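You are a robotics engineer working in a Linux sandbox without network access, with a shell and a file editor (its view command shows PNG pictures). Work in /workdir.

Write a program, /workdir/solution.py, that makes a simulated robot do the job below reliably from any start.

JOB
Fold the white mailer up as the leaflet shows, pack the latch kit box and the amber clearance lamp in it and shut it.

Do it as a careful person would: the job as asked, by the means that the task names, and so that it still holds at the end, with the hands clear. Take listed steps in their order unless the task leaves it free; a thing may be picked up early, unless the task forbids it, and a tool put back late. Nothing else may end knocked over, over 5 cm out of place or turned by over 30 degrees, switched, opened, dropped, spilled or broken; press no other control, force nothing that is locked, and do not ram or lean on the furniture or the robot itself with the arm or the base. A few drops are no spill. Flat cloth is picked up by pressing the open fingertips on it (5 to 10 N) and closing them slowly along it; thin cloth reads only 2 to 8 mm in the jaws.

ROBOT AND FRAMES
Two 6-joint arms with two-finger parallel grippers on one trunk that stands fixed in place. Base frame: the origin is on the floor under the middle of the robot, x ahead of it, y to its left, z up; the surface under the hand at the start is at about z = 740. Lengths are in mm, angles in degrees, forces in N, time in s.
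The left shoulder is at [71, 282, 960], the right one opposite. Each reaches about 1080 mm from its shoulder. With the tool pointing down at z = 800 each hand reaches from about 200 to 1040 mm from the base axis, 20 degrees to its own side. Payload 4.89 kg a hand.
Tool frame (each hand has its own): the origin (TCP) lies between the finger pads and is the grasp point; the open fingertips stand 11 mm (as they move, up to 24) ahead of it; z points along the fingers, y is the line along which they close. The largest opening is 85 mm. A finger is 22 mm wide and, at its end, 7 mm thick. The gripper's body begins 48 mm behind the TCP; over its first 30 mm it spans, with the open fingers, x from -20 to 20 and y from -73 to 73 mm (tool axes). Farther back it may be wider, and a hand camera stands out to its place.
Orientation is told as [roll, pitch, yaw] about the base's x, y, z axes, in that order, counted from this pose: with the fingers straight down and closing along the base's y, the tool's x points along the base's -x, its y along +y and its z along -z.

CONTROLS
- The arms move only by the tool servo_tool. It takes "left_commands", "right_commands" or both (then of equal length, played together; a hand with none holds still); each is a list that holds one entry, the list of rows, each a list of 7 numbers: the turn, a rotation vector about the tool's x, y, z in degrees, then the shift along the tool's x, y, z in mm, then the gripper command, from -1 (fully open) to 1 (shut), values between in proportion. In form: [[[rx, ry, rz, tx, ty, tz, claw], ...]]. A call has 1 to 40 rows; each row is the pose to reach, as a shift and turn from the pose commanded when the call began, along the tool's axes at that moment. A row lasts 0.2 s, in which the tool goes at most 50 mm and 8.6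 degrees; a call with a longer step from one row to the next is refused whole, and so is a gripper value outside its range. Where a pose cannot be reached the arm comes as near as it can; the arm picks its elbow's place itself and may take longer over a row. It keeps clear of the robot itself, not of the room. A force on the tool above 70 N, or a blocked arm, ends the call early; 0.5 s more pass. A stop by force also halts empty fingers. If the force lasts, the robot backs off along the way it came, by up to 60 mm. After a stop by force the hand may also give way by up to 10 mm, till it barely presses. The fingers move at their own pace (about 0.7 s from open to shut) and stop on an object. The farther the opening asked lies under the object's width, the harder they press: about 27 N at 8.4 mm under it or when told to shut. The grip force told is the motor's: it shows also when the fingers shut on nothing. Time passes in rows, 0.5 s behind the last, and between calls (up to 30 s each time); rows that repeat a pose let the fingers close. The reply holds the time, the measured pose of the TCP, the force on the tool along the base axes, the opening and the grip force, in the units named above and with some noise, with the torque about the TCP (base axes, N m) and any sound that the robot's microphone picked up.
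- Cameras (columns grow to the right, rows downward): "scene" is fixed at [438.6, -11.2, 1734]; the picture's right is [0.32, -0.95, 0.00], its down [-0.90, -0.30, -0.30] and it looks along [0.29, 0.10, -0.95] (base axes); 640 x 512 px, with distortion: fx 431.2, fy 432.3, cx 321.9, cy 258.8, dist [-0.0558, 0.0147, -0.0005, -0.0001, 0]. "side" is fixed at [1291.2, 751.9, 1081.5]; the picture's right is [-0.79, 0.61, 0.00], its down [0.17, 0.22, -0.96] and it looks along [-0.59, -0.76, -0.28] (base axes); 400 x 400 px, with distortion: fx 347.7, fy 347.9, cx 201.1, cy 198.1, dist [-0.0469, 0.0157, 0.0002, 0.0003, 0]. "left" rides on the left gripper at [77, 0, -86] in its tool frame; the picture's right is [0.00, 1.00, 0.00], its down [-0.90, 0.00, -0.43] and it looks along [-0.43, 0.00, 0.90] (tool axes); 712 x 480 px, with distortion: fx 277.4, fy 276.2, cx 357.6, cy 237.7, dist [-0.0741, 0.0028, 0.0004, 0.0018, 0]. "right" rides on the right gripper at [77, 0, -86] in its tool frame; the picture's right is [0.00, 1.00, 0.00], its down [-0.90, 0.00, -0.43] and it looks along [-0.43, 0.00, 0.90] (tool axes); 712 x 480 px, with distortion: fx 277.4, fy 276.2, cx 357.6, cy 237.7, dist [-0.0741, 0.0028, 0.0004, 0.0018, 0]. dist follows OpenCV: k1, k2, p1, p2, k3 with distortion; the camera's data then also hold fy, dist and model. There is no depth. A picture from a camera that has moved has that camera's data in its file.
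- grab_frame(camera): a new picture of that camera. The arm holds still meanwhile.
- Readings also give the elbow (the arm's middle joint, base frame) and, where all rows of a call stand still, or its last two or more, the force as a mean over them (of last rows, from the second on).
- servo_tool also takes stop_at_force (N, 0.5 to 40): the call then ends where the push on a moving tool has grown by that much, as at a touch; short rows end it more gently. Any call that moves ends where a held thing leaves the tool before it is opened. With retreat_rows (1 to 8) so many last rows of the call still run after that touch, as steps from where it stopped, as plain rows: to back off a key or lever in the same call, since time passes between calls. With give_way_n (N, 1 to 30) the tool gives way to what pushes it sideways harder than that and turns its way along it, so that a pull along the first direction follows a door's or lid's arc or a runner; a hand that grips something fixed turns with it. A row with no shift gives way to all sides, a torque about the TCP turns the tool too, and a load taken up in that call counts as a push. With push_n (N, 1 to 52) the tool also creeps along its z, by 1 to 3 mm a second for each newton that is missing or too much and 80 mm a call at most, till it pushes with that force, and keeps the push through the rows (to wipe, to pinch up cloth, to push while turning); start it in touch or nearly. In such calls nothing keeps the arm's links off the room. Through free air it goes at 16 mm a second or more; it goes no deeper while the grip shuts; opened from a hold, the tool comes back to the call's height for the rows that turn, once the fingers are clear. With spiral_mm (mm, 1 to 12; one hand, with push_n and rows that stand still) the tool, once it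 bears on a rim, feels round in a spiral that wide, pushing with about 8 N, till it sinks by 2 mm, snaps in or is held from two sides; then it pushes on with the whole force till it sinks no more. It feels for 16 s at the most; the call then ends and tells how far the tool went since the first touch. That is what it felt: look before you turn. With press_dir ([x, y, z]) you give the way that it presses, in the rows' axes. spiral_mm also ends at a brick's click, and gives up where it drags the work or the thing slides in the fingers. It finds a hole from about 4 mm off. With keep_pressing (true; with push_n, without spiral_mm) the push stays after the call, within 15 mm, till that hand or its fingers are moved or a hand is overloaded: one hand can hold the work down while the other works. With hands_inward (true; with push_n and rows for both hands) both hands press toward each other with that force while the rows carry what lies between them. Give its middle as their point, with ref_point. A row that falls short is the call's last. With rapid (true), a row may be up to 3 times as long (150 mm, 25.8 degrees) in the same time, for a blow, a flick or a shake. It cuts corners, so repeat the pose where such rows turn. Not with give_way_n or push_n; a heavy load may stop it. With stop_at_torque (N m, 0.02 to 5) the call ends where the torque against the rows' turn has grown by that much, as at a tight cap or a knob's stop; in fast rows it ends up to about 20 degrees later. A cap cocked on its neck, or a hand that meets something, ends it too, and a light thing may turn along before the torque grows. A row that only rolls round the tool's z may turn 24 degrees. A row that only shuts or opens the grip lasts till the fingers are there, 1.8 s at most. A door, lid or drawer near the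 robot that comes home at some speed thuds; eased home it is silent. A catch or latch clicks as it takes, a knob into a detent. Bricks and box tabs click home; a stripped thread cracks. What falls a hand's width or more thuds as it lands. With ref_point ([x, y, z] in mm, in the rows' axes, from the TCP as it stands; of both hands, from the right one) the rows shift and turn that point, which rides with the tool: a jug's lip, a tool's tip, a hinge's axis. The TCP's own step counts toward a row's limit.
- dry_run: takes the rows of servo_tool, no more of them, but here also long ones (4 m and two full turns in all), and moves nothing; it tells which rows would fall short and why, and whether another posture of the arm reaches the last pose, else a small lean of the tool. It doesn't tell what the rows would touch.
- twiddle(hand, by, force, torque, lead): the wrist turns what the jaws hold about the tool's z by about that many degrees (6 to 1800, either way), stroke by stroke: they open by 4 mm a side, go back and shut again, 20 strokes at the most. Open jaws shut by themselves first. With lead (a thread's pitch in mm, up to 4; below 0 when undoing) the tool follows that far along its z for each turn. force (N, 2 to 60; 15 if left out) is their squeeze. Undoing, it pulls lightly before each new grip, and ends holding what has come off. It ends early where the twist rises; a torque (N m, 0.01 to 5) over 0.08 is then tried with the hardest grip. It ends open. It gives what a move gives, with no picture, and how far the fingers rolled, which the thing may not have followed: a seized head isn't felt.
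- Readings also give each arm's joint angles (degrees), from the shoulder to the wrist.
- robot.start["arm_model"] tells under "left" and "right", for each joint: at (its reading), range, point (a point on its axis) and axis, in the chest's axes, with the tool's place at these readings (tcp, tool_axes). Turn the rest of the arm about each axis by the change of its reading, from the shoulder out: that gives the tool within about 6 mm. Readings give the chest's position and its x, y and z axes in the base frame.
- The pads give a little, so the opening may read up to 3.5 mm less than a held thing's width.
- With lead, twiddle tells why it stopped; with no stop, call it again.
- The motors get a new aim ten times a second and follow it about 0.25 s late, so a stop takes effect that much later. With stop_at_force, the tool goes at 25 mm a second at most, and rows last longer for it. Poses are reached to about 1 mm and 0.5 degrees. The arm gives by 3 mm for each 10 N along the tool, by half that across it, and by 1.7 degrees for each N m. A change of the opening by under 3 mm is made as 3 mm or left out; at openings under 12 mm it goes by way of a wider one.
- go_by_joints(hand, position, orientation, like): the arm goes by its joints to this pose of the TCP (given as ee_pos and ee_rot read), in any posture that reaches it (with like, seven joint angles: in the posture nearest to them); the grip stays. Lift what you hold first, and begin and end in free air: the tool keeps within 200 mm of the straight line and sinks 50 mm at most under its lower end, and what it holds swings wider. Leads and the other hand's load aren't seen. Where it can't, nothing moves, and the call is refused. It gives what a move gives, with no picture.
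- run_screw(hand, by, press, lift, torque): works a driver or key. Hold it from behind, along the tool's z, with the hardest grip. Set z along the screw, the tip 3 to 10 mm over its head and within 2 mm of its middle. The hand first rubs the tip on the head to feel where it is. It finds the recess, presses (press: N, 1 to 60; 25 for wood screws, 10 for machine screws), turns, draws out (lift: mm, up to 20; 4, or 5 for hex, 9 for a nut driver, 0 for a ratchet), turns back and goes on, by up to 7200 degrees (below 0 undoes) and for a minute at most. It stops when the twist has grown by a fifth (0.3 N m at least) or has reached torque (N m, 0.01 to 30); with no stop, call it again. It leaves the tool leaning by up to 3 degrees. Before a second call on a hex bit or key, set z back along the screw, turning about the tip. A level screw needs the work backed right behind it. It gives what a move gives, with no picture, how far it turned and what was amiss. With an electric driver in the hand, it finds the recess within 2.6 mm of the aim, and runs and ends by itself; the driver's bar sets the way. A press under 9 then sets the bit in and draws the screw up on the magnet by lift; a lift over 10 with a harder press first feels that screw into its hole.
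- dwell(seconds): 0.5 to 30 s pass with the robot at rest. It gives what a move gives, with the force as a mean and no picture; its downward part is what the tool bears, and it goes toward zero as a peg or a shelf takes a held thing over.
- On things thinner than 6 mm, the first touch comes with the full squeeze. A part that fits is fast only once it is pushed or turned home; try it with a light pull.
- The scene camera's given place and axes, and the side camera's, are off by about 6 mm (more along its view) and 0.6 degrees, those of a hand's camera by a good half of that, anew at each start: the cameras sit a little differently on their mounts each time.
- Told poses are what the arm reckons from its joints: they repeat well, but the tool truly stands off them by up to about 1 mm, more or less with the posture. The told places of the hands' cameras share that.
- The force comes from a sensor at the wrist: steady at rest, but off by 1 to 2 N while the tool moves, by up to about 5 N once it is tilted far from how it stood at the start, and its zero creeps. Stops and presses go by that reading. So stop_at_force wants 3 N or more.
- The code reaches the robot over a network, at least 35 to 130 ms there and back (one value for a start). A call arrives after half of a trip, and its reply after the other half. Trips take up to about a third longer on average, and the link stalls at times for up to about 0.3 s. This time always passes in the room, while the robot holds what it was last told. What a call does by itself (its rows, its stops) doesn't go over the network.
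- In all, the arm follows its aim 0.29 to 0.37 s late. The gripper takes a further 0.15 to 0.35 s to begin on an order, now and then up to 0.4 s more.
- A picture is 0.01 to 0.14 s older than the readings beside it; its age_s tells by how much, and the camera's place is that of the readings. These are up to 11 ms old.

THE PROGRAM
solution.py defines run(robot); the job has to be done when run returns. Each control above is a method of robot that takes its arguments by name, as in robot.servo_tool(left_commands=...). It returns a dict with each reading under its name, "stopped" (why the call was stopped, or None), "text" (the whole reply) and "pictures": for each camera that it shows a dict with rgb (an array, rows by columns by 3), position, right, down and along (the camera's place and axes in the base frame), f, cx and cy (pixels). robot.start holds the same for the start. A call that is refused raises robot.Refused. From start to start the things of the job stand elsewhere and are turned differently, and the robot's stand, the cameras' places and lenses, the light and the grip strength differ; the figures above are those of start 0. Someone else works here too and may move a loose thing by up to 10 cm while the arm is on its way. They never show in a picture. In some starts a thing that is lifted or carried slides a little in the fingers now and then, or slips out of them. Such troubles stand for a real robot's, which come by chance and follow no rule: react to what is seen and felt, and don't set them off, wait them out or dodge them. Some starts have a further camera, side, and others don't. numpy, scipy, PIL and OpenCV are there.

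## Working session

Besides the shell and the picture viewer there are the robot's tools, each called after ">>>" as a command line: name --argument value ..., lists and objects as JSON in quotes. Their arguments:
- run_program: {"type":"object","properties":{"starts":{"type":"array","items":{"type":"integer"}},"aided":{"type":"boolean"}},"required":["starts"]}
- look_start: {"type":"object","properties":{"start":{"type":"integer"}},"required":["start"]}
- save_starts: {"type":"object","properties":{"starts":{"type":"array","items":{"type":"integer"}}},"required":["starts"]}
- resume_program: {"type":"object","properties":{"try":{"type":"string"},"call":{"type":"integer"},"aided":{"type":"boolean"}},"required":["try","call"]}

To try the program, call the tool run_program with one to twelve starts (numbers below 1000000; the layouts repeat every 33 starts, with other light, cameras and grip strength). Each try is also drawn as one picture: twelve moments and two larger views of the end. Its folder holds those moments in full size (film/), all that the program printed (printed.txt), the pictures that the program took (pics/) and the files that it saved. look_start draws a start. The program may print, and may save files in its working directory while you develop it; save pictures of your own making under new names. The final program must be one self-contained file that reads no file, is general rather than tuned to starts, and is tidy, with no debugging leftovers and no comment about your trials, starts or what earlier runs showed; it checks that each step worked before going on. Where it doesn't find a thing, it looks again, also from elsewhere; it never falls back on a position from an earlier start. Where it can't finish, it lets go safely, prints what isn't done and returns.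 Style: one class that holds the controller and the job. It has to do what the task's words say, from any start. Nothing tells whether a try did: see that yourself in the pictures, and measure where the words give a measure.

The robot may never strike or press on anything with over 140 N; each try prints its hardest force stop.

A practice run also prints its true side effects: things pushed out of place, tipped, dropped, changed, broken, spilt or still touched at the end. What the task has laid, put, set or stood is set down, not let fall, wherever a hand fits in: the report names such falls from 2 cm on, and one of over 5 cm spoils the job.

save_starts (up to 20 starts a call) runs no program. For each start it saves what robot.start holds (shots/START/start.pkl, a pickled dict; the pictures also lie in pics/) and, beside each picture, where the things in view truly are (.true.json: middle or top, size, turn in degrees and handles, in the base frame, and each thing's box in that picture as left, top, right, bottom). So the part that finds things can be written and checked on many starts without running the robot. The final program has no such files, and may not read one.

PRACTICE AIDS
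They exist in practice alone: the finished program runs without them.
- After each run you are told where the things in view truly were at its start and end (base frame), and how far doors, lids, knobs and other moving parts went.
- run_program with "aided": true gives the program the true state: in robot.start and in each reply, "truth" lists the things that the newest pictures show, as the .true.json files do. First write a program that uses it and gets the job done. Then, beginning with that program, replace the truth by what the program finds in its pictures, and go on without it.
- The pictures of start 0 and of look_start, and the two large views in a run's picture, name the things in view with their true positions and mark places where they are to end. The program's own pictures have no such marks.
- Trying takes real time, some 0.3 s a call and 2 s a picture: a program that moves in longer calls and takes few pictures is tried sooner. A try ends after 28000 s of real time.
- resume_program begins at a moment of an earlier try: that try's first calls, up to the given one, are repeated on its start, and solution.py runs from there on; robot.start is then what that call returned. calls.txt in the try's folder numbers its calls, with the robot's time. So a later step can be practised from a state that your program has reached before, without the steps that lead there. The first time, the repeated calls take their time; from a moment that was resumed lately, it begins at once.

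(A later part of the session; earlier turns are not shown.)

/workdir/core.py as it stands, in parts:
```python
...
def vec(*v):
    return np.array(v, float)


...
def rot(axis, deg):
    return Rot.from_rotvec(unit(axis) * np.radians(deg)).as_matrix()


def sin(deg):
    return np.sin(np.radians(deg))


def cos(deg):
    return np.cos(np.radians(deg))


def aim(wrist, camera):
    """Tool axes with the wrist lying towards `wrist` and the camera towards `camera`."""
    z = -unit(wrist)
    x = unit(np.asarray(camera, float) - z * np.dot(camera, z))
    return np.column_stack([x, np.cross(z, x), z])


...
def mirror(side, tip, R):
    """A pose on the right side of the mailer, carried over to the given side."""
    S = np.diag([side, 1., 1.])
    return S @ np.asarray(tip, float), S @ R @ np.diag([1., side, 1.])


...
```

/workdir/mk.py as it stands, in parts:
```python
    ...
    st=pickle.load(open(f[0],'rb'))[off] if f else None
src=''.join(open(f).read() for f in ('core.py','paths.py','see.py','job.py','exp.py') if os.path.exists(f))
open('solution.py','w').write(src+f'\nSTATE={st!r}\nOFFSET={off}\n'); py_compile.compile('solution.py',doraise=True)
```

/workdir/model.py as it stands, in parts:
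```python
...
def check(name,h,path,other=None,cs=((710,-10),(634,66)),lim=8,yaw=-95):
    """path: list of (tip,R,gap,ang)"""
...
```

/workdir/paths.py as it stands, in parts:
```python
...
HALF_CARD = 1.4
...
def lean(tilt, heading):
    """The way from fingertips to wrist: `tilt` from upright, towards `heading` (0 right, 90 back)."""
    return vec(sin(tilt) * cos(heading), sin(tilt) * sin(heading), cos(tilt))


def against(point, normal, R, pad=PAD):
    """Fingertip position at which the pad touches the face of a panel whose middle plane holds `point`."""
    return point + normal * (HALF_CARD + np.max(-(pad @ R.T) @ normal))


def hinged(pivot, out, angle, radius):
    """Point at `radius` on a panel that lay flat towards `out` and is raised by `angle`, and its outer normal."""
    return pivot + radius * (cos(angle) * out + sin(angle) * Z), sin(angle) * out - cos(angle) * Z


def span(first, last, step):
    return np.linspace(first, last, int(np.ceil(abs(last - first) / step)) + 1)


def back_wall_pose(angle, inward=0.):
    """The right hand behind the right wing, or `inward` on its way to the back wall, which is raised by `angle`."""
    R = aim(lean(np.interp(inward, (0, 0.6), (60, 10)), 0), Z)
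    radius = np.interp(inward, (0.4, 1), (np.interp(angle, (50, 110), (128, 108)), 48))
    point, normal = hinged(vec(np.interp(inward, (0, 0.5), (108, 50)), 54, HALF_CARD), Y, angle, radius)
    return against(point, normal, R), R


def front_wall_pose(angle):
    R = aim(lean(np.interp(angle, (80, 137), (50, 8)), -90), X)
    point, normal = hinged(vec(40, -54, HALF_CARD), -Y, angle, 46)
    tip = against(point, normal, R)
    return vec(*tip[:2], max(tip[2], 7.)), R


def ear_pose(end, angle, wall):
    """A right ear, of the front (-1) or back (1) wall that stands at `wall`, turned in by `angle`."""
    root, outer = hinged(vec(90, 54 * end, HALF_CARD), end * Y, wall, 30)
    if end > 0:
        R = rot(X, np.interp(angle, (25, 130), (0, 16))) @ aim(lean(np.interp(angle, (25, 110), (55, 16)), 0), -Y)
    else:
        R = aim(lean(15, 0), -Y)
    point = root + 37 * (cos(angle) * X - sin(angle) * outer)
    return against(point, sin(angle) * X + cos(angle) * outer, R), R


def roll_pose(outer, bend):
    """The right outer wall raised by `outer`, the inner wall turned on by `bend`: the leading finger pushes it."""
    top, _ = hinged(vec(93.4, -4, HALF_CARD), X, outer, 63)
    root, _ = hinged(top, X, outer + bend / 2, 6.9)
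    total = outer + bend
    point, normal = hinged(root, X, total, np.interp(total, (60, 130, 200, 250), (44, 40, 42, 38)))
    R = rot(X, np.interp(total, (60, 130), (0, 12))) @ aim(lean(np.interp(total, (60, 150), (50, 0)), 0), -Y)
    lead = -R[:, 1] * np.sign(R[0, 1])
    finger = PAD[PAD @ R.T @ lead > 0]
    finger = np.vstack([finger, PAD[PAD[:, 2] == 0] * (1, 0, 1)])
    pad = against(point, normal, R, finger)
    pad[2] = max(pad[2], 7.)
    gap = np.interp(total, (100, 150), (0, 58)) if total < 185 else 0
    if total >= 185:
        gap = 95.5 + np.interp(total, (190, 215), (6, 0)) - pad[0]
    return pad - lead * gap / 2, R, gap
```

```bash
cd /workdir && python3 - <<'EOF'
s=open('paths.py').read()
a=s.index('def front_wall_pose'); b=s.index('def roll_pose')
s=s[:a]+'''def front_wall_pose(angle):
    R = aim(lean(np.interp(angle, (80, 137), (50, 10)), -90), X)
    point, normal = hinged(vec(-50, -54, HALF_CARD), -Y, angle, 46)
    tip = against(point, normal, R)
    return vec(*tip[:2], max(tip[2], 7.)), R


def ear_pose(end, angle):
    """A right ear, of the upright front (-1) or back (1) wall, turned in by `angle`."""
    if end > 0:
        R = rot(X, np.interp(angle, (25, 130), (0, 24))) @ aim(lean(np.interp(angle, (35, 110), (55, 16)), 0), -Y)
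    else:
        R = rot(X, 10) @ aim(lean(15, 0), -Y)
    point = vec(90, 54 * end, 30) + 38 * (cos(angle) * X - sin(angle) * end * Y)
    return against(point, sin(angle) * X + cos(angle) * end * Y, R), R


'''+s[b:]
open('paths.py','w').write(s)
EOF
cat > chk.py <<'EOF'
from model import *
exec(open('paths.py').read())
def ears(a): return -np.interp(a,(135,143,161),(0,18,78))
B={'back':90,'lid':-5,'rbe':-28,'lbe':-28}
C=((680,20),)
HB=(vec(0,-45,7),aim(lean(48,-90),-X),0)
check('back','right',[(*back_wall_pose(a,1),0,{'back':a,'lid':-20*(a>140),'rbe':ears(a)}) for a in span(138,160,5)],HB,cs=C)
H3=(vec(-45,-12,10),aim(lean(45,180),Z),0)
check('H3','left',[(*H3,{**B,'front':a}) for a in span(0,62,10)],cs=C,lim=15)
check('break','right',[(vec(-23,-60.5-63*cos(a),63*sin(a)),aim(Z,X),0,{**B,'front':a}) for a in span(0,58,10)],H3,cs=C)
H4=(vec(-185,0,6),aim(lean(25,180),-Y),0)
check('H4','left',[(*H4,{**B,'front':a,'lfe':ears(a)}) for a in span(0,160,5)],cs=C,lim=15)
check('front','right',[(*front_wall_pose(a),0,{**B,'front':a,'lfe':ears(a)}) for a in span(20,158,10)],H4,cs=C,lim=12)
B.update(front=90,rfe=-25,lfe=-25)
check('fear','right',[(*ear_pose(-1,a),0,{**B,'rfe':max(a,-25)}) for a in span(-45,150,10)],H4,lim=12,cs=C)
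B.update(rfe=88)
check('bear','right',[(*ear_pose(1,a),0,{**B,'rbe':max(a,-28)}) for a in span(-50,150,10)],H4,lim=12,cs=C)
B.update(rbe=88)
PF=(vec(30,-54,38),aim(lean(38,0),X),3)
check('PF','right',[(*PF[:2],g,B) for g in (3,25)],lim=15,cs=C)
m=lambda p:(*mirror(-1,*p[:2]),*p[2:])
check('lfear','left',[(*m(ear_pose(-1,a)),0,{**B,'lfe':max(a,-25)}) for a in span(-45,150,10)],PF,lim=12)
check('lbear','left',[(*m(ear_pose(1,a)),0,{**B,'lfe':88,'lbe':max(a,-28)}) for a in span(-50,150,10)],PF,lim=12)
B.update(lfe=90,lbe=90)
st=[(o,35) for o in span(0,90,10)]+[(90,b) for b in span(45,180,10)]
check('lroll','left',[(*m(roll_pose(o,b)),{**B,'lout':o,'ltop':b/2,'lin':b/2}) for o,b in st],PF)
EOF
python3 chk.py
```

```text
back pad-back:0@0 pad-lid:2@1 link-lid:2@1 link-flap:7@1 link-rwing:3@1
     (680, 20) err 0 q [ 18.  44.  83. 130.  81. 113.] [ 18.  44.  85. 133.  81. 113.] low 227 arms 101 grippers 41 othererr 0
H3 pad-table:2@0 pad-base:0@0 link-back:12@0 link-lid:12@0 link-lbe:12@0 link-lwing:1@0 link-lfe:9@7
     (680, 20) err 0 q [  3.  46.  98. 142.  45.  87.] [  3.  46.  98. 142.  45.  87.] low 150 
break pad-table:0@0 pad-front:0@0
     (680, 20) err 0 q [ 31.  40.  85. 125.  90. -54.] [ 32.  43.  90. 133.  90. -53.] low 218 arms 82 grippers 23 othererr 0
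H4 pad-table:3@0 pad-lin:0@0
     (680, 20) err 0 q [ -3.  41.  97. 134.  65.  -9.] [ -3.  41.  97. 134.  65.  -9.] low 199 
front pad-table:2@0 pad-front:0@0 link-table:11@0
     (680, 20) err 0 q [ 31.  45.  76. 133.  96. -54.] [ 46.  54. 101. 192. 126. -52.] low 43 arms 113 grippers 45 othererr 0
fear pad-rfe:0@4 link-rfe:2@20 link-front:6@20
     (680, 20) err 0 q [ 12.  31. 102. 154.  79.  17.] [ 17.  38. 116. 162.  80.  22.] low 198 arms 265 grippers 194 othererr 0
bear pad-rbe:0@2 link-rbe:2@0 pad-rfe:1@16 block-rwing:0@14 link-rfe:0@18
     (680, 20) err 0 q [ -4.  39.  89. 145.  35.   2.] [ 18.  52. 106. 174.  84.  21.] low 122 arms 263 grippers 191 othererr 0
PF pad-front:0@0 link-front:1@0 link-rfe:11@0
     (680, 20) err 0 q [ 12.  39. 106. 158.  54. -69.] [ 12.  39. 106. 158.  54. -69.] low 167 
lfear pad-lfe:0@4 link-lfe:2@20 link-front:6@20
     (710, -10) err 0 q [  9.  33.  94. 147.  76.   4.] [ 14.  41. 110. 155.  77.   9.] low 204 arms 135 grippers 72 othererr 0
     (634, 66) err 0 q [  1.  24. 113. 155.  74.  -4.] [  9.  31. 127. 161.  76.   4.] low 208 arms 135 grippers 72 othererr 0
lbear pad-lbe:0@2 link-lbe:2@0 pad-lfe:1@16 block-lwing:0@14 link-lfe:0@18
     (710, -10) err 0 q [ -4.  42.  70. 119.  35. -15.] [ 14.  59.  99. 168.  78.   9.] low 135 arms 135 grippers 75 othererr 0
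     (634, 66) err 0 q [-11.  34.  88. 118.  37. -27.] [  8.  49. 117. 176.  75.   3.] low 135 arms 135 grippers 75 othererr 0
lroll pad-lin:0@0 pad-lout:0@22 pad-ltop:1@24 pad-lfe:3@24 pad-lbe:3@24 link-lout:1@24 link-ltop:2@24 link-lfe:4@24 link-lin:1@24
     (710, -10) err 0 q [-10.  34.  88. 119.  42. -22.] [ 19.  47.  93. 145.  93.  14.] low 140 arms 109 grippers 43 othererr 0
     (634, 66) err 0 q [-18.  24. 104. 116.  45. -33.] [ 15.  40. 110. 154.  92.  10.] low 140 arms 109 grippers 43 othererr 0
```

```bash
cd /workdir && ls && cat core.py
```

```text
__pycache__
base.py
chk.py
core.py
exp.py
geo.py
job.py
kin.py
mk.py
mk.sh
model.py
mont.py
ov.py
paths.py
pics
runs
shots
solution.py
start0
v
import numpy as np
import cv2, pickle, re
from scipy.spatial.transform import Rotation as Rot
np.set_printoptions(precision=1, suppress=True, linewidth=200)

HANDS = ('left', 'right')
HAND = {-1: 'left', 1: 'right'}
DOWN = np.diag([-1., 1., -1.])
X, Y, Z = np.eye(3)


def vec(*v):
    return np.array(v, float)


def unit(v):
    return np.asarray(v, float) / np.linalg.norm(v)


def rot(axis, deg):
    return Rot.from_rotvec(unit(axis) * np.radians(deg)).as_matrix()


def sin(deg):
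    return np.sin(np.radians(deg))


def cos(deg):
    return np.cos(np.radians(deg))


def aim(wrist, camera):
    """Tool axes with the wrist lying towards `wrist` and the camera towards `camera`."""
    z = -unit(wrist)
    x = unit(np.asarray(camera, float) - z * np.dot(camera, z))
    return np.column_stack([x, np.cross(z, x), z])


def ahead(gap):
    """How far the fingertips stand ahead of the TCP at this opening."""
    return np.sqrt(57.5 ** 2 - (gap / 2 - 5.5) ** 2) - 33.2


def mirror(side, tip, R):
    """A pose on the right side of the mailer, carried over to the given side."""
    S = np.diag([side, 1., 1.])
    return S @ np.asarray(tip, float), S @ R @ np.diag([1., side, 1.])


class Base:
    def __init__(self, robot):
        self.robot = robot
        self.last = robot.start
        self.cmd = {h: self.measured(h) for h in HANDS}
        self.gap = {h: min(85., self.last[h + '_finger_gap']) for h in HANDS}
        self.origin, self.axes = vec(0, 0, 740), np.eye(3)
        self.states = {}
        if STATE: self.__dict__.update(pickle.loads(STATE))

    def measured(self, hand):
        R = Rot.from_euler('xyz', self.last[hand + '_ee_rot'], degrees=True).as_matrix()
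        return np.array(self.last[hand + '_ee_pos'], float), R @ DOWN

    def local(self, hand, pose=None):
        """Fingertip and tool axes in the mailer's frame, as commanded unless a pose is given."""
        p, R = pose or self.cmd[hand]
        return self.axes.T @ (p + R[:, 2] * ahead(self.gap[hand]) - self.origin), self.axes.T @ R

    def tip(self, hand):
        return self.local(hand, self.measured(hand))[0]

    def force(self, hand):
        return self.axes.T @ np.array(self.last[hand + '_force'], float)

    def play(self, paths, step=40., turn=7., hold=0, **options):
        """Runs the hands through equally long lists of (fingertip, axes, opening), in the mailer's frame."""
        now = {h: self.local(h) + (self.gap[h],) for h in paths}
        rows = {h: [] for h in paths}
        for targets in zip(*paths.values()):
            legs, n = {}, 1
            for h, target in zip(paths, targets):
                p, R, gap = (old if new is None else new for old, new in zip(now[h], (*target, None, None)))
                p0, R0, gap0 = now[h]
                swing = Rot.from_matrix(R0.T @ R).as_rotvec()
                angle = np.linalg.norm(swing)
                n = max(n, np.linalg.norm(p - p0) / step, (np.linalg.norm(p - p0) + 25 * angle) / 45, np.degrees(angle) / turn)
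                legs[h] = p0, p - p0, R0, swing, gap0, gap - gap0
                now[h] = np.asarray(p, float), R, gap
            n = int(np.ceil(n - 1e-6))
            for h, (p0, shift, R0, swing, gap0, change) in legs.items():
                for k in np.arange(1, n + 1) / n:
                    R = self.axes @ R0 @ Rot.from_rotvec(swing * k).as_matrix()
                    gap = gap0 + change * k
                    rows[h].append((self.origin + self.axes @ (p0 + shift * k) - R[:, 2] * ahead(gap), R, gap))
        for h in rows:
            rows[h] += rows[h][-1:] * hold
        first, total = 0, max(map(len, rows.values()))
        while first < total:
            part = {h: rows[h][first:first + 40] for h in rows}
            commands = {}
            for h in part:
                p0, R0 = self.cmd[h]
                commands[h + '_commands'] = [[
                    [*Rot.from_matrix(R0.T @ R).as_rotvec(degrees=True).tolist(), *(R0.T @ (p - p0)).tolist(),
                     float(np.clip(1 - gap / 42.5, -1, 1))] for p, R, gap in part[h]]]
            self.last = self.robot.servo_tool(**commands, **options)
            self.note()
            stop = self.last['stopped']
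            row = re.search(r'row (\d+)', stop or '')
            done = int(row[1]) if row else min(40, total - first)
            for h in part:
                p, R, self.gap[h] = part[h][done - 1]
                self.cmd[h] = self.measured(h) if stop else (p, R)
            first += done
            if stop or 'reach' in self.last['text']:
                print('!!', stop, [l for l in self.last['text'].split('\n') if 'reach' in l])
                if stop and 'left the tool' in stop: continue
                if not options: raise SystemError('stopped')
                break

    def note(self):
        for l in self.last['text'].split('\n'):
            if 'sound' in l or 'click' in l or 'thud' in l: print('  **', l)

    def move(self, hand, *path, **options):
        self.play({hand: list(path)}, **options)

    def go(self, hand, tip=None, R=None, gap=None, **options):
        self.move(hand, (tip, R, gap), **options)

    def shift(self, hand, by, **options):
        self.go(hand, self.local(hand)[0] + by, **options)

    def press(self, hand, newtons, way=-Z, first=2., feel=2., limit=16.):
        """Leans on what lies just ahead with about this force; gives the force reached."""
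        self.shift(hand, 0 * way, hold=2)
        zero, push, depth, gone = self.force(hand), 0., first, 0.
        while push < 0.85 * newtons and gone < limit:
            self.shift(hand, way * depth, step=1.5, hold=2)
            push, gone = (zero - self.force(hand)) @ way, gone + depth
            depth = feel if push < 3 else np.clip((newtons - push) / 4.5, 0.7, 5.)
        return push

    # ---- development only
    def pic(self, cam):
        r = self.robot.grab_frame(camera=cam)
        self.truth = {t['name'].replace('white mailer ', ''): t for t in r.get('truth', [])}
        return r['pictures'][cam]

    def ang(self, *cams, tag=''):
        T = {}
        for cam in cams or ('scene',):
            self.pic(cam); T.update(self.truth)
        self.truth = T
        m = T.get('white mailer')
        short = lambda n: ''.join(w[0] for w in n.split()[:-1]).upper() + n.split()[-1]
        print('  ', tag, ' '.join(f"{short(n)}={t['now']:.0f}" for n, t in sorted(T.items()) if abs(t.get('now', 0)) > 1),
              m and (self.axes.T @ (np.array(m['centre']) - self.origin), m['yaw'], m['tilt']))

    def rep(self, tag, *hands):
        self.states[self.robot._n - 1 + OFFSET] = pickle.dumps({k: v for k, v in self.__dict__.items() if k not in ('robot', 'last', 'states', 'truth')})
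        pickle.dump(self.states, open('state.pkl', 'wb'))
        print(tag, *[f"{h[0]} {self.tip(h)} F{self.force(h)} g{self.last[h + '_finger_gap']:.1f}" for h in hands or HANDS], f"#{self.robot._n - 1 + OFFSET}")

    def set_frame(self, x, y, yaw):
        self.origin, self.axes = vec(x, y, 740), rot(Z, yaw)

    def true_frame(self, *cams):
        T = {}
        for cam in cams or ('scene',):
            self.pic(cam); T.update(self.truth)
        A, B = [(0, 0)], [T['white mailer']['centre'][:2]] if 'white mailer' in T else []
        if not B: A = []
        flat = lambda n: n in T and abs(T[n]['now']) < 2
        piv = {'front wall': (0, -53.9), 'back wall': (0, 53.9), 'left outer wall': (-93.4, 0), 'right outer wall': (93.4, 0)}
        for sd, k in (('left', -1), ('right', 1)):
            if flat(sd + ' outer wall'): piv[sd + ' wall top'] = (k * 156.3, 0); piv[sd + ' inner wall'] = (k * 163.2, 0)
            if flat('front wall'): piv[sd + ' front ear'] = (k * 89.8, -86.2)
            if flat('back wall'):
                piv[sd + ' back ear'] = (k * 89.8, 86.3); piv['lid'] = (0, 116.9)
                if flat('lid'): piv[sd + ' lid wing'] = (k * 81.7, 168.1); piv['tuck flap'] = (0, 221.4)
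        for n, p in piv.items():
            if n in T: A.append(p); B.append(T[n]['pivot'][:2])
        A, B = np.array(A) @ [1, 1j], np.array(B) @ [1, 1j]
        r = np.sum((B - B.mean()) * np.conj(A - A.mean())); r /= abs(r); c = B.mean() - r * A.mean()
        self.set_frame(c.real, c.imag, np.degrees(np.angle(r)))
        print('   frame', self.origin[:2], f'{np.degrees(np.angle(r)):.1f}', len(A))
```

```bash
cd /workdir && cat job.py paths.py model.py mk.py exp.py
```

```text
class Job(Base):
    def low(self, R, gap=0.):
        """How far the lowest corner of the pads lies under the fingertips' middle."""
        return -np.min(((PAD + np.sign(PAD) * (0, gap / 2, 0)) @ R.T)[:, 2])

    def hold_down(self, hand, spot, R, newtons=25., over=2 * HALF_CARD):
        tip = vec(*spot[:2], over + self.low(R))
        self.move(hand, (tip + 30 * Z, R, 0), (tip + Z,))
        return self.press(hand, newtons, first=3.)

    def break_crease(self, hand, edge, out, radius, camera, angle=48., newtons=10.):
        """Leans a finger on a flat panel's free edge and takes the edge up with it."""
        for attempt in range(3):
            start = vec(*edge, 0) + out * 12
            self.move(hand, (start + 30 * Z, aim(Z, camera), 0), (start + Z,))
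            self.press(hand, 3, feel=1.)
            bench = self.tip(hand)[2]
            self.go(hand, start + Z * (bench - 0.3))
            push = self.press(hand, newtons, -out, first=5., feel=1.5)
            found = self.tip(hand) @ out - 6.5
            print('   edge', hand, round(push, 1), round(found - vec(*edge, 0) @ out, 1), round(bench, 1))
            if push > 7:
                break
            self.shift(hand, 10 * Z)
        first = self.local(hand)[0]
        angles = np.r_[np.degrees(vec(1.5, 3, 5, 8) / radius), span(np.degrees(11 / radius), angle, 300 / radius)]
        self.move(hand, *[(first - out * (radius * (1 - cos(a)) + min(0.15 * a, 1.2 + 0.03 * a)) + Z * radius * sin(a),)
                          for a in angles], hold=2)
        return found


# The mailer's frame: origin on the bench under the middle of its floor, x to its right, y towards its lid.
HALF_CARD = 1.4
PAD = np.array([(x, y, z) for x in (-11, 11) for y, z in ((-6.5, 0), (6.5, 0), (-12.5, -6.5), (12.5, -6.5))])


def lean(tilt, heading):
    """The way from fingertips to wrist: `tilt` from upright, towards `heading` (0 right, 90 back)."""
    return vec(sin(tilt) * cos(heading), sin(tilt) * sin(heading), cos(tilt))


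def against(point, normal, R, pad=PAD):
    """Fingertip position at which the pad touches the face of a panel whose middle plane holds `point`."""
    return point + normal * (HALF_CARD + np.max(-(pad @ R.T) @ normal))


def hinged(pivot, out, angle, radius):
    """Point at `radius` on a panel that lay flat towards `out` and is raised by `angle`, and its outer normal."""
    return pivot + radius * (cos(angle) * out + sin(angle) * Z), sin(angle) * out - cos(angle) * Z


def span(first, last, step):
    return np.linspace(first, last, int(np.ceil(abs(last - first) / step)) + 1)


def back_wall_pose(angle, inward=0.):
    """The right hand behind the right wing, or `inward` on its way to the back wall, which is raised by `angle`."""
    R = aim(lean(np.interp(inward, (0, 0.6), (60, 10)), 0), Z)
    radius = np.interp(inward, (0.4, 1), (np.interp(angle, (50, 110), (128, 108)), 48))
    point, normal = hinged(vec(np.interp(inward, (0, 0.5), (108, 50)), 54, HALF_CARD), Y, angle, radius)
    return against(point, normal, R), R


def front_wall_pose(angle):
    R = aim(lean(np.interp(angle, (80, 137), (50, 10)), -90), X)
    point, normal = hinged(vec(-50, -54, HALF_CARD), -Y, angle, 46)
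    tip = against(point, normal, R)
    return vec(*tip[:2], max(tip[2], 7.)), R


def ear_pose(end, angle):
    """A right ear, of the upright front (-1) or back (1) wall, turned in by `angle`."""
    if end > 0:
        R = rot(X, np.interp(angle, (25, 130), (0, 24))) @ aim(lean(np.interp(angle, (35, 110), (55, 16)), 0), -Y)
    else:
        R = rot(X, 10) @ aim(lean(15, 0), -Y)
    point = vec(90, 54 * end, 30) + 38 * (cos(angle) * X - sin(angle) * end * Y)
    return against(point, sin(angle) * X + cos(angle) * end * Y, R), R


def roll_pose(outer, bend):
    """The right outer wall raised by `outer`, the inner wall turned on by `bend`: the leading finger pushes it."""
    top, _ = hinged(vec(93.4, -4, HALF_CARD), X, outer, 63)
    root, _ = hinged(top, X, outer + bend / 2, 6.9)
    total = outer + bend
    point, normal = hinged(root, X, total, np.interp(total, (60, 130, 200, 250), (44, 40, 42, 38)))
    R = rot(X, np.interp(total, (60, 130), (0, 12))) @ aim(lean(np.interp(total, (60, 150), (50, 0)), 0), -Y)
    lead = -R[:, 1] * np.sign(R[0, 1])
    finger = PAD[PAD @ R.T @ lead > 0]
    finger = np.vstack([finger, PAD[PAD[:, 2] == 0] * (1, 0, 1)])
    pad = against(point, normal, R, finger)
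    pad[2] = max(pad[2], 7.)
    gap = np.interp(total, (100, 150), (0, 58)) if total < 185 else 0
    if total >= 185:
        gap = 95.5 + np.interp(total, (190, 215), (6, 0)) - pad[0]
    return pad - lead * gap / 2, R, gap
import numpy as np, cv2
from core import *
from kin import ARM
T=1.4
def sym(pts): return pts+[(-x,y) for x,y in pts[::-1]]
PAN={'base':(None,None,None,sym([(93.4,-54),(93.4,54)])),
 'front':('base',(0,-54),(-1,0),sym([(90,-117.5),(90,-54)])),
 'back':('base',(0,54),(1,0),sym([(90,54),(90,117)])),
 'lid':('back',(0,117),(1,0),sym([(83,117),(83,221.5)])),
 'flap':('lid',(0,221.5),(1,0),sym([(78,221.5),(78,262),(72,274),(60,280)]))}
for s,n in ((1,'r'),(-1,'l')):
    for k,par,px,pts in (('fe','front',90,[(90,-115),(117,-114),(140.5,-100),(140.5,-58),(90,-58)]),('be','back',90,[(90,115),(117,114),(140.5,100),(140.5,58),(90,58)]),
        ('out','base',93.4,[(93.4,-56),(156.3,-56),(156.3,56),(93.4,56)]),('top',n+'out',156.3,[(156.3,-52),(163.2,-52),(163.2,52),(156.3,52)]),
        ('in',n+'top',163.2,[(163.2,-52),(225,-48.5),(228.5,-39),(228.5,39),(225,48.5),(163.2,52)]),('wing','lid',82,[(82,120),(100,124),(118,137),(138,164),(138,197),(82,216)])):
        PAN[n+k]=(par,(s*px,0),(0,-s),[(s*x,y) for x,y in pts])
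def poses(ang):
    P={}
    for n,(par,pv,ax,_) in PAN.items():
        if par is None: P[n]=(np.eye(3),vec(0,0,T)); continue
        R,t=P[par]; Q=rot((*ax,0),ang.get(n,0)); pv=vec(*pv,0); P[n]=(R@Q,t+R@(pv-Q@pv))
    return P
def box(lo,hi,d=3.5):
    g=[np.linspace(a,b,max(2,int((b-a)/d)+1)) for a,b in zip(lo,hi)]; G=np.stack(np.meshgrid(*g),-1).reshape(-1,3)
    return G[((G==lo)|(G==hi)).any(1)]
def bar(a,b,r,x):
    a=vec(*a);b=vec(*b);L=np.linalg.norm(b-a);u=(b-a)/L;n=vec(-u[1],u[0]); B=box((-x,-r*.7,-r),(x,L+r*.7,r))
    return np.c_[B[:,0],a+B[:,1:2]*u+B[:,2:3]*n]
_c={}
def grip(gap):
    """points in tool axes, origin at fingertip centre"""
    gap=round(gap)
    if gap in _c: return _c[gap]
    g=gap/2; a=ahead(gap); th=np.radians(46*(1-gap/85))
    drv=(30.6+31.5*np.cos(th)+6.1*np.sin(th),-83.5+31.5*np.sin(th)-6.1*np.cos(th)-a)
    pad=np.vstack([box((-11,g,-37.5),(11,g+6.5,0)),box((-11,g+6.5,-38),(11,g+12.5,-6.5))])
    link=np.vstack([bar((g+7,-44),(g+26,-48),6,14),bar((g+26,-48),drv,6,14),bar(drv,(30.6,-83.5-a),6,10),bar((g+7,-44),(12.7,-77-a),6,20)])
    m=vec(1,-1,1)
    cyl=np.array([(38*cos(t),38*sin(t),z-a) for t in range(0,360,10) for z in range(-290,-97,6)])
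    body=np.vstack([box((-20,-40,-100-a),(20,40,-66-a),5),cyl])
    cam=np.vstack([box((-13,-16,-24),(13,16,0))@rot(Y,-25.5).T+vec(77,0,-86-a),np.array([(x,y,-122+(x-38)*.45-a+dz) for x in range(38,76,4) for y in(-7,7) for dz in (-5,5)])])
    _c[gap]={'pad':np.vstack([pad,pad*m]),'link':np.vstack([link,link*m]),'body':body,'cam':cam,'block':box((-72,-24,-134-a),(-35,24,-80-a),5)}
    return _c[gap]
def pdist(poly,Q):
    poly=np.array(poly,float); A=poly; B=np.roll(poly,-1,0); E=B-A
    D=Q[:,None,:2]-A; t=np.clip((D*E).sum(-1)/(E*E).sum(-1),0,1); d=np.linalg.norm(D-t[...,None]*E,axis=-1).min(1)
    cr=E[:,0]*D[...,1]-E[:,1]*D[...,0]; d[(cr>=0).all(1)|(cr<=0).all(1)]=0
    return np.hypot(d,np.maximum(np.abs(Q[:,2])-T,0))
def clear(tip,R,gap,ang,lim=10):
    out={}; P=poses(ang)
    for part,G in grip(gap).items():
        W=G@R.T+tip
        if W[:,2].min()<lim: out[part,'table']=W[:,2].min()
        for n,(Rp,t) in P.items():
            Q=(W-t)@Rp; Q=Q[np.abs(Q[:,2])<lim+T]
            if len(Q):
                d=pdist(PAN[n][3],Q).min()
                if d<lim: out[part,n]=d
    return out
def world(tip,R,gap,c=(680,20),yaw=-95):
    M=rot(Z,yaw); R=M@R; return vec(*c,740)+M@tip-R[:,2]*ahead(gap),R
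def segd(a,b,c,d):
    s=np.linspace(0,1,14)[:,None]; return np.linalg.norm((a+(b-a)*s)[:,None]-(c+(d-c)*s),axis=-1).min()
def caps(h,q):
    p,R,P,A=ARM[h].fk(q); w=p-R[:,2]*242; ax=A[1]*(1 if h=='left' else -1)
    return [(P[1],P[2]-ax*131,58),(P[2],P[3],48),(P[3]+ax*45,P[4],48),(P[4]-unit(w-P[4])*45,w,48),(w-R[:,2]*45,p-R[:,2]*120,44)]
def check(name,h,path,other=None,cs=((710,-10),(634,66)),lim=8,yaw=-95):
    """path: list of (tip,R,gap,ang)"""
    worst={}
    for i,(tip,R,gap,ang) in enumerate(path):
        for k,d in clear(np.array(tip,float),R,gap,ang,lim).items():
            if d<worst.get(k,(99,))[0]: worst[k]=(d,i)
    print(name,' '.join(f'{a}-{b}:{d:.0f}@{i}' for (a,b),(d,i) in worst.items()))
    for c in cs:
        q=None;Q=[];E=[];D=[999,999]
        if other: qo,eo=ARM[HANDS[h=='left']].ik(*world(*other[:3],c,yaw)); Go=np.vstack(list(grip(other[2]).values()))[::5]@other[1].T+other[0]
        for tip,R,gap,ang in path:
            q,e=ARM[h].ik(*world(np.array(tip,float),R,gap,c,yaw),q); Q.append(q);E.append(e)
            if other:
                D[0]=min(D[0],min(segd(a,b,c_,d)-r-r2 for a,b,r in caps(h,q) for c_,d,r2 in caps(HANDS[h=='left'],qo)))
                from scipy.spatial import cKDTree
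                D[1]=min(D[1],cKDTree(Go).query(np.vstack(list(grip(gap).values()))[::5]@R.T+tip)[0].min())
        Q=np.array(Q); low=min(min(a[2],b[2])-r-740 for q in Q for a,b,r in caps(h,q)[1:4])
        print('    ',c,f'err {max(E):.0f} q',Q.min(0).round(),Q.max(0).round(),f'low {low:.0f}',(f'arms {D[0]:.0f} grippers {D[1]:.0f} othererr {eo:.0f}' if other else ''))
import sys,glob,pickle,py_compile,os
os.chdir('/workdir')
st,off=None,0
if len(sys.argv)>2:
    off=int(sys.argv[2]); f=glob.glob(f'runs/{int(sys.argv[1]):03d}_*/state.pkl')
    st=pickle.load(open(f[0],'rb'))[off] if f else None
src=''.join(open(f).read() for f in ('core.py','paths.py','see.py','job.py','exp.py') if os.path.exists(f))
open('solution.py','w').write(src+f'\nSTATE={st!r}\nOFFSET={off}\n'); py_compile.compile('solution.py',doraise=True)


def run(robot):
    s = Job(robot); h = 'right'
    a = 140
    for newtons in (12, 22, 32, 42):
        while True:
            a += 4
            s.move(h, front_wall_pose(a), hold=2)
            if np.linalg.norm(s.force(h)) > newtons - 3 or a > 185: break
        robot.dwell(seconds=10); s.shift(h, 0 * Z, hold=1); s.rep(a, h); s.ang()
        s.move(h, *[front_wall_pose(k) for k in span(a, 65, 10)]); s.ang(tag='   rest')
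        s.move(h, *[front_wall_pose(k) for k in span(65, a, 10)])
```

View /workdir/start0/pics/000_scene.png

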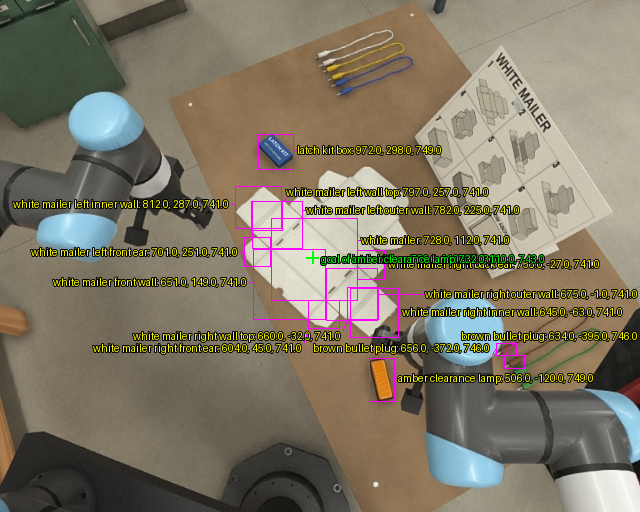

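```bash
cd /workdir && ls runs; for r in 010 016 019 020 021 022; do echo "=== $r"; awk '/^def run\(robot\)/{p=1} p{print} /^STATE=/{exit}' runs/${r}_start0/solution.py | grep -v '^STATE' | cut -c1-260; done
```

```text
003_start0
004_start0
005_start0
006_start0
007_start0
008_start0
009_start0
010_start0
011_start0
012_start0
013_start0
014_start0
015_start0
016_start0
017_start0
018_start0
019_start0
020_start0
021_start0
022_start0
023_start0
024_start0
025_start0
=== 010
def run(robot):
    s = Base(robot)
    s.set_frame(728, 112, -115.3)
    V = aim(Z, -Y)
    T = {k: mirror(k, (150,0,7), aim((sin(15),0,cos(15)), -Y)) for k in (-1,1)}
    s.play({HAND[k]: [(T[k][0]+Z*80, T[k][1], 0), T[k]] for k in T})
    for h in HANDS: s.press(h, 8)
    start = {h: s.local(h) for h in HANDS}
    goal = s.axes.T @ vec(700-728, 50-112, 0)
    s.play({h: [(goal*k + rot(Z, 20.3*k) @ p, rot(Z, 20.3*k) @ R) for k in np.linspace(0,1,16)] for h,(p,R) in start.items()}, hold=2); s.rep('dragged')
    s.play({h: [(s.local(h)[0]+Z*80,)] for h in HANDS})
    s.true_frame()
    s.go('right', vec(200,0,100), V)
    H = aim((-sin(35),0,cos(35)), -Y)
    s.go('left', vec(-30,170,60), H, 0); s.go('left', vec(-30,170,9)); print(s.press('left', 30)); s.rep('held')
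    s.move('right', (vec(160,180,60),), (vec(148,180,1),)); s.press('right', 3); z0 = s.tip('right')[2]+0.3; s.rep('table', 'right')
    s.go('right', vec(148,180,z0), hold=1); print(s.press('right', 7, -X)); s.rep('edge', 'right')
    x0 = s.local('right')[0][0]
    s.move('right', *[(vec(x0-0.06*a-56*(1-cos(a)), 180, z0+56*sin(a)),) for a in range(4,49,4)], hold=2); s.rep('arc', 'right'); s.ang()
    s.shift('right', X*30); s.ang()
    def pose(b, r=42):
        t = np.interp(b, [90,150], [51,0]); R = aim((sin(t),0,cos(t)), -Y)
        return vec(82+r*cos(b)+5*sin(b), 180, 1.4+max(5.6, r*sin(b)-5*cos(b))), R
    P = lambda a,b: [pose(k) for k in np.linspace(a,b,2+int(abs(a-b)/12))]
    s.move('right', (vec(165,180,30), pose(15)[1]), (vec(160,180,7),)); s.move('right', *P(10,40), step=10)
    for a,wait in ((100,0),(120,0),(140,0),(140,25),(150,0),(160,0),(170,0),(180,0),(180,20)):
        s.move('right', *P(40,a), hold=3); s.ang(tag=f'fold {a} {s.force("right")}')
        if wait: s.last=robot.dwell(seconds=wait); s.rep('waited', 'right')
        s.move('right', *P(a,40), hold=3); s.ang()
=== 016
def run(robot):
    s = Job(robot); s.set_frame(706.6, 61.5, -98.3)
    HR = aim(lean(35, 0), Z)
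    s.play({'right': [(vec(40, 88, 80), HR, 0)], 'left': [(vec(0, -130, 80), aim(Z, -X), 0)]})
    print(s.hold_down('right', (40, 88), HR)); s.rep('held')
    s.break_crease('left', (-35, -117.5), -Y, 171, -X, 56); s.rep('arc')
    s.shift('left', Z*0, hold=10)
    s.move('left', (s.local('left')[0]-Y*25-Z*8,), (vec(-35, -105, 100),), (vec(-35, -135, 70),))
    HB = aim(lean(48, -90), -X)
    s.move('left', (vec(0, -130, 130),), (vec(0, -38, 75), HB))
    s.shift('right', Z*20); s.shift('right', Z*40+X*60); s.ang('scene', tag='free')
    s.move('left', *[(vec(0, 57-101*cos(a), 7.7+101*sin(a)),) for a in span(30, 1, 5)])
    print(s.press('left', 25, first=3)); s.true_frame('scene', 'side'); s.rep('held')
    tip, R = back_wall_pose(20)
    s.move('right', (vec(175, 100, 100), R), (vec(175, tip[1], 60),), (vec(175, tip[1], 14),), (vec(*tip[:2], 14),)); s.rep('under')
    s.move('right', *[back_wall_pose(a) for a in span(20, 130, 6)]); s.rep('130'); s.ang('scene', 'side')
    path = [back_wall_pose(130+8*k, k) for k in span(0, 1, .1)]
    s.move('right', *path, hold=2); s.rep('138'); s.ang('scene', 'side')
    robot.dwell(seconds=10); s.ang('scene', 'side')
    s.move('right', *path[::-1], *[back_wall_pose(a) for a in span(130, 70, 8)]); s.shift('right', X*60); s.ang('scene', 'side'); s.rep('free')
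    s.shift('left', Z*20)
    HL = mirror(-1, (25, 24, 7), aim(lean(38, -10), -Y))
    s.move('left', (vec(-25, -10, 50), HL[1])); print(s.hold_down('left', HL[0], HL[1])); s.true_frame('scene', 'side'); s.rep('held')
    s.move('right', (vec(175, -130, 100), aim(Z, X)), (vec(40, -130, 60),))
    s.break_crease('right', (40, -117.5), -Y, 63, X, 52); s.rep('arc'); s.ang('scene')
    s.shift('right', -Y*45); s.ang('scene')
    tip, R = front_wall_pose(20)
    s.move('right', (vec(40, -145, 30), R), (vec(40, -140, 7),)); s.rep('scoop')
    s.move('right', *[front_wall_pose(a) for a in span(15, 138, 8)], hold=2); s.rep('138'); s.ang('scene', 'side')
    robot.dwell(seconds=10); s.ang('scene', 'side')
    s.move('right', *[front_wall_pose(a) for a in span(138, 65, 10)]); s.ang('scene', 'side'); s.rep('free')

=== 019
def run(robot):
    s = Job(robot); h = 'right'; out = -Y
    print(s.press('left', 17, first=3)); s.rep('held')
    s.move('right', (vec(175, -130, 100), aim(Z, X)), (vec(-23, -130, 60),))
    s.break_crease('right', (-23, -117.5), -Y, 63, X, 56, 12); s.rep('arc'); s.ang('scene')
    s.shift('right', -Y*45); s.ang('scene'); s.true_frame('scene', 'side')
    tip, R = front_wall_pose(20)
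    s.move('right', (vec(40, -145, 30), R), (vec(40, -140, 7),)); s.rep('scoop')
    s.move('right', *[front_wall_pose(a) for a in span(15, 140, 8)], hold=2); s.rep('138'); s.ang('scene', 'side')
    robot.dwell(seconds=10)
    s.move('right', *[front_wall_pose(a) for a in span(140, 65, 10)]); s.ang('scene', 'side'); s.true_frame('scene', 'side'); s.rep('free')
    p, R = ear_pose(-1, -15, 80)
    s.move('right', (vec(60, -110, 90),), (p + Z * 60, R), (p,)); s.rep('at ear')
    s.move('right', *[ear_pose(-1, a, 80) for a in span(-15, 155, 10)], hold=2); s.rep('ear'); s.ang('scene', 'side', 'right')
    robot.dwell(seconds=8)
    s.move('right', *[ear_pose(-1, a, 80) for a in span(155, 70, 12)]); s.shift('right', Z*70); s.ang('scene', 'side'); s.rep('free')
    p, R = ear_pose(1, -15, 78)
    s.move('right', (vec(190, 40, 110), R), (vec(190, p[1], 80),), (p + X * 40,), (p,)); s.rep('at ear')
    s.move('right', *[ear_pose(1, a, 78) for a in span(-15, 155, 10)], hold=2); s.rep('ear'); s.ang('scene', 'side', 'right')
    robot.dwell(seconds=8)
    s.move('right', *[ear_pose(1, a, 78) for a in span(155, 70, 12)]); s.shift('right', X*40+Z*30); s.ang('scene', 'side', 'right'); s.true_frame('scene', 'side'); s.rep('free')

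=== 020
def run(robot):
    s = Job(robot); h = 'right'
    p, R = back_wall_pose(60)
    s.move(h, (vec(175, 40, 110), R), (vec(175, p[1], p[2]),), (p,))
    s.move(h, *[back_wall_pose(a) for a in span(60, 100, 6)], hold=20); s.rep('back', h); s.ang()
    s.move(h, *[back_wall_pose(a) for a in span(100, 68, 6)]); s.shift(h, X * 70); s.ang()
    p, R = front_wall_pose(62)
    s.move(h, (vec(180, -100, 110), aim(Z, -Y)), (p + Z * 50, R), (p,))
    s.move(h, *[front_wall_pose(a) for a in span(62, 97, 6)], hold=20); s.rep('front', h); s.ang()
    s.move(h, *[front_wall_pose(a) for a in span(97, 68, 6)]); s.ang()
    s.move(h, (vec(60, -110, 90),), (vec(240, -40, 90), aim(Z, -Y))); s.rep('nudged')
    s.break_crease(h, (225, 0), X, 65, -Y, 50); s.rep('arc'); s.ang()
    s.shift(h, X * 40); s.ang(); s.true_frame('scene', 'side'); s.rep('broken')

=== 021
def run(robot):
    s = Job(robot); h = 'right'
    s.shift('left', Z*20)
    HL = mirror(-1, (25, 2, 7), rot(X, 14) @ aim(lean(36, 0), -Y))
    print(s.hold_down('left', *HL)); s.true_frame('scene', 'side')
    p, R, _ = roll_pose(0, 12)
    s.move(h, (vec(250, -4, 30), R), (vec(245, -4, 7),)); s.rep('scoop')
    for part in ([(0, b) for b in span(10, 40, 8)], [(o, 40) for o in span(0, 50, 8)], [(o, 40) for o in span(50, 90, 8)], [(90, b) for b in span(40, 90, 8)],
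                 [(90, b) for b in span(90, 130, 8)], [(90, b) for b in span(130, 155, 8)], [(90, b) for b in span(155, 170, 5)], [(90, b) for b in span(170, 180, 5)]):
        s.move(h, *[roll_pose(*k) for k in part], hold=2); s.rep(part[-1], h); s.ang('scene', 'side', 'left')
    s.go(h, gap=0, hold=4); s.rep('shut', h); s.ang('scene', 'side', 'left')
    s.go(h, gap=25, hold=4); s.shift(h, Z*70); s.ang('scene', 'side', 'right', 'left'); s.rep('free', h)

=== 022
def run(robot):
    s = Job(robot); h = 'right'
    for part in ([(90, b) for b in span(130, 150, 8)], [(90, b) for b in span(150, 160, 5)], [(90, b) for b in span(160, 170, 5)], [(90, b) for b in span(170, 180, 5)]):
        s.move(h, *[roll_pose(*k) for k in part], hold=2); s.rep(part[-1][1], h); print(s.last['right_grasp_force'], s.gap[h]); s.ang('scene', 'side')
    s.go(h, gap=0, hold=4); s.rep('shut', h); s.ang('scene', 'side', 'right')
    s.go(h, gap=25, hold=4); s.shift(h, Z*70); s.ang('scene', 'side', 'right'); s.rep('free', h)
```

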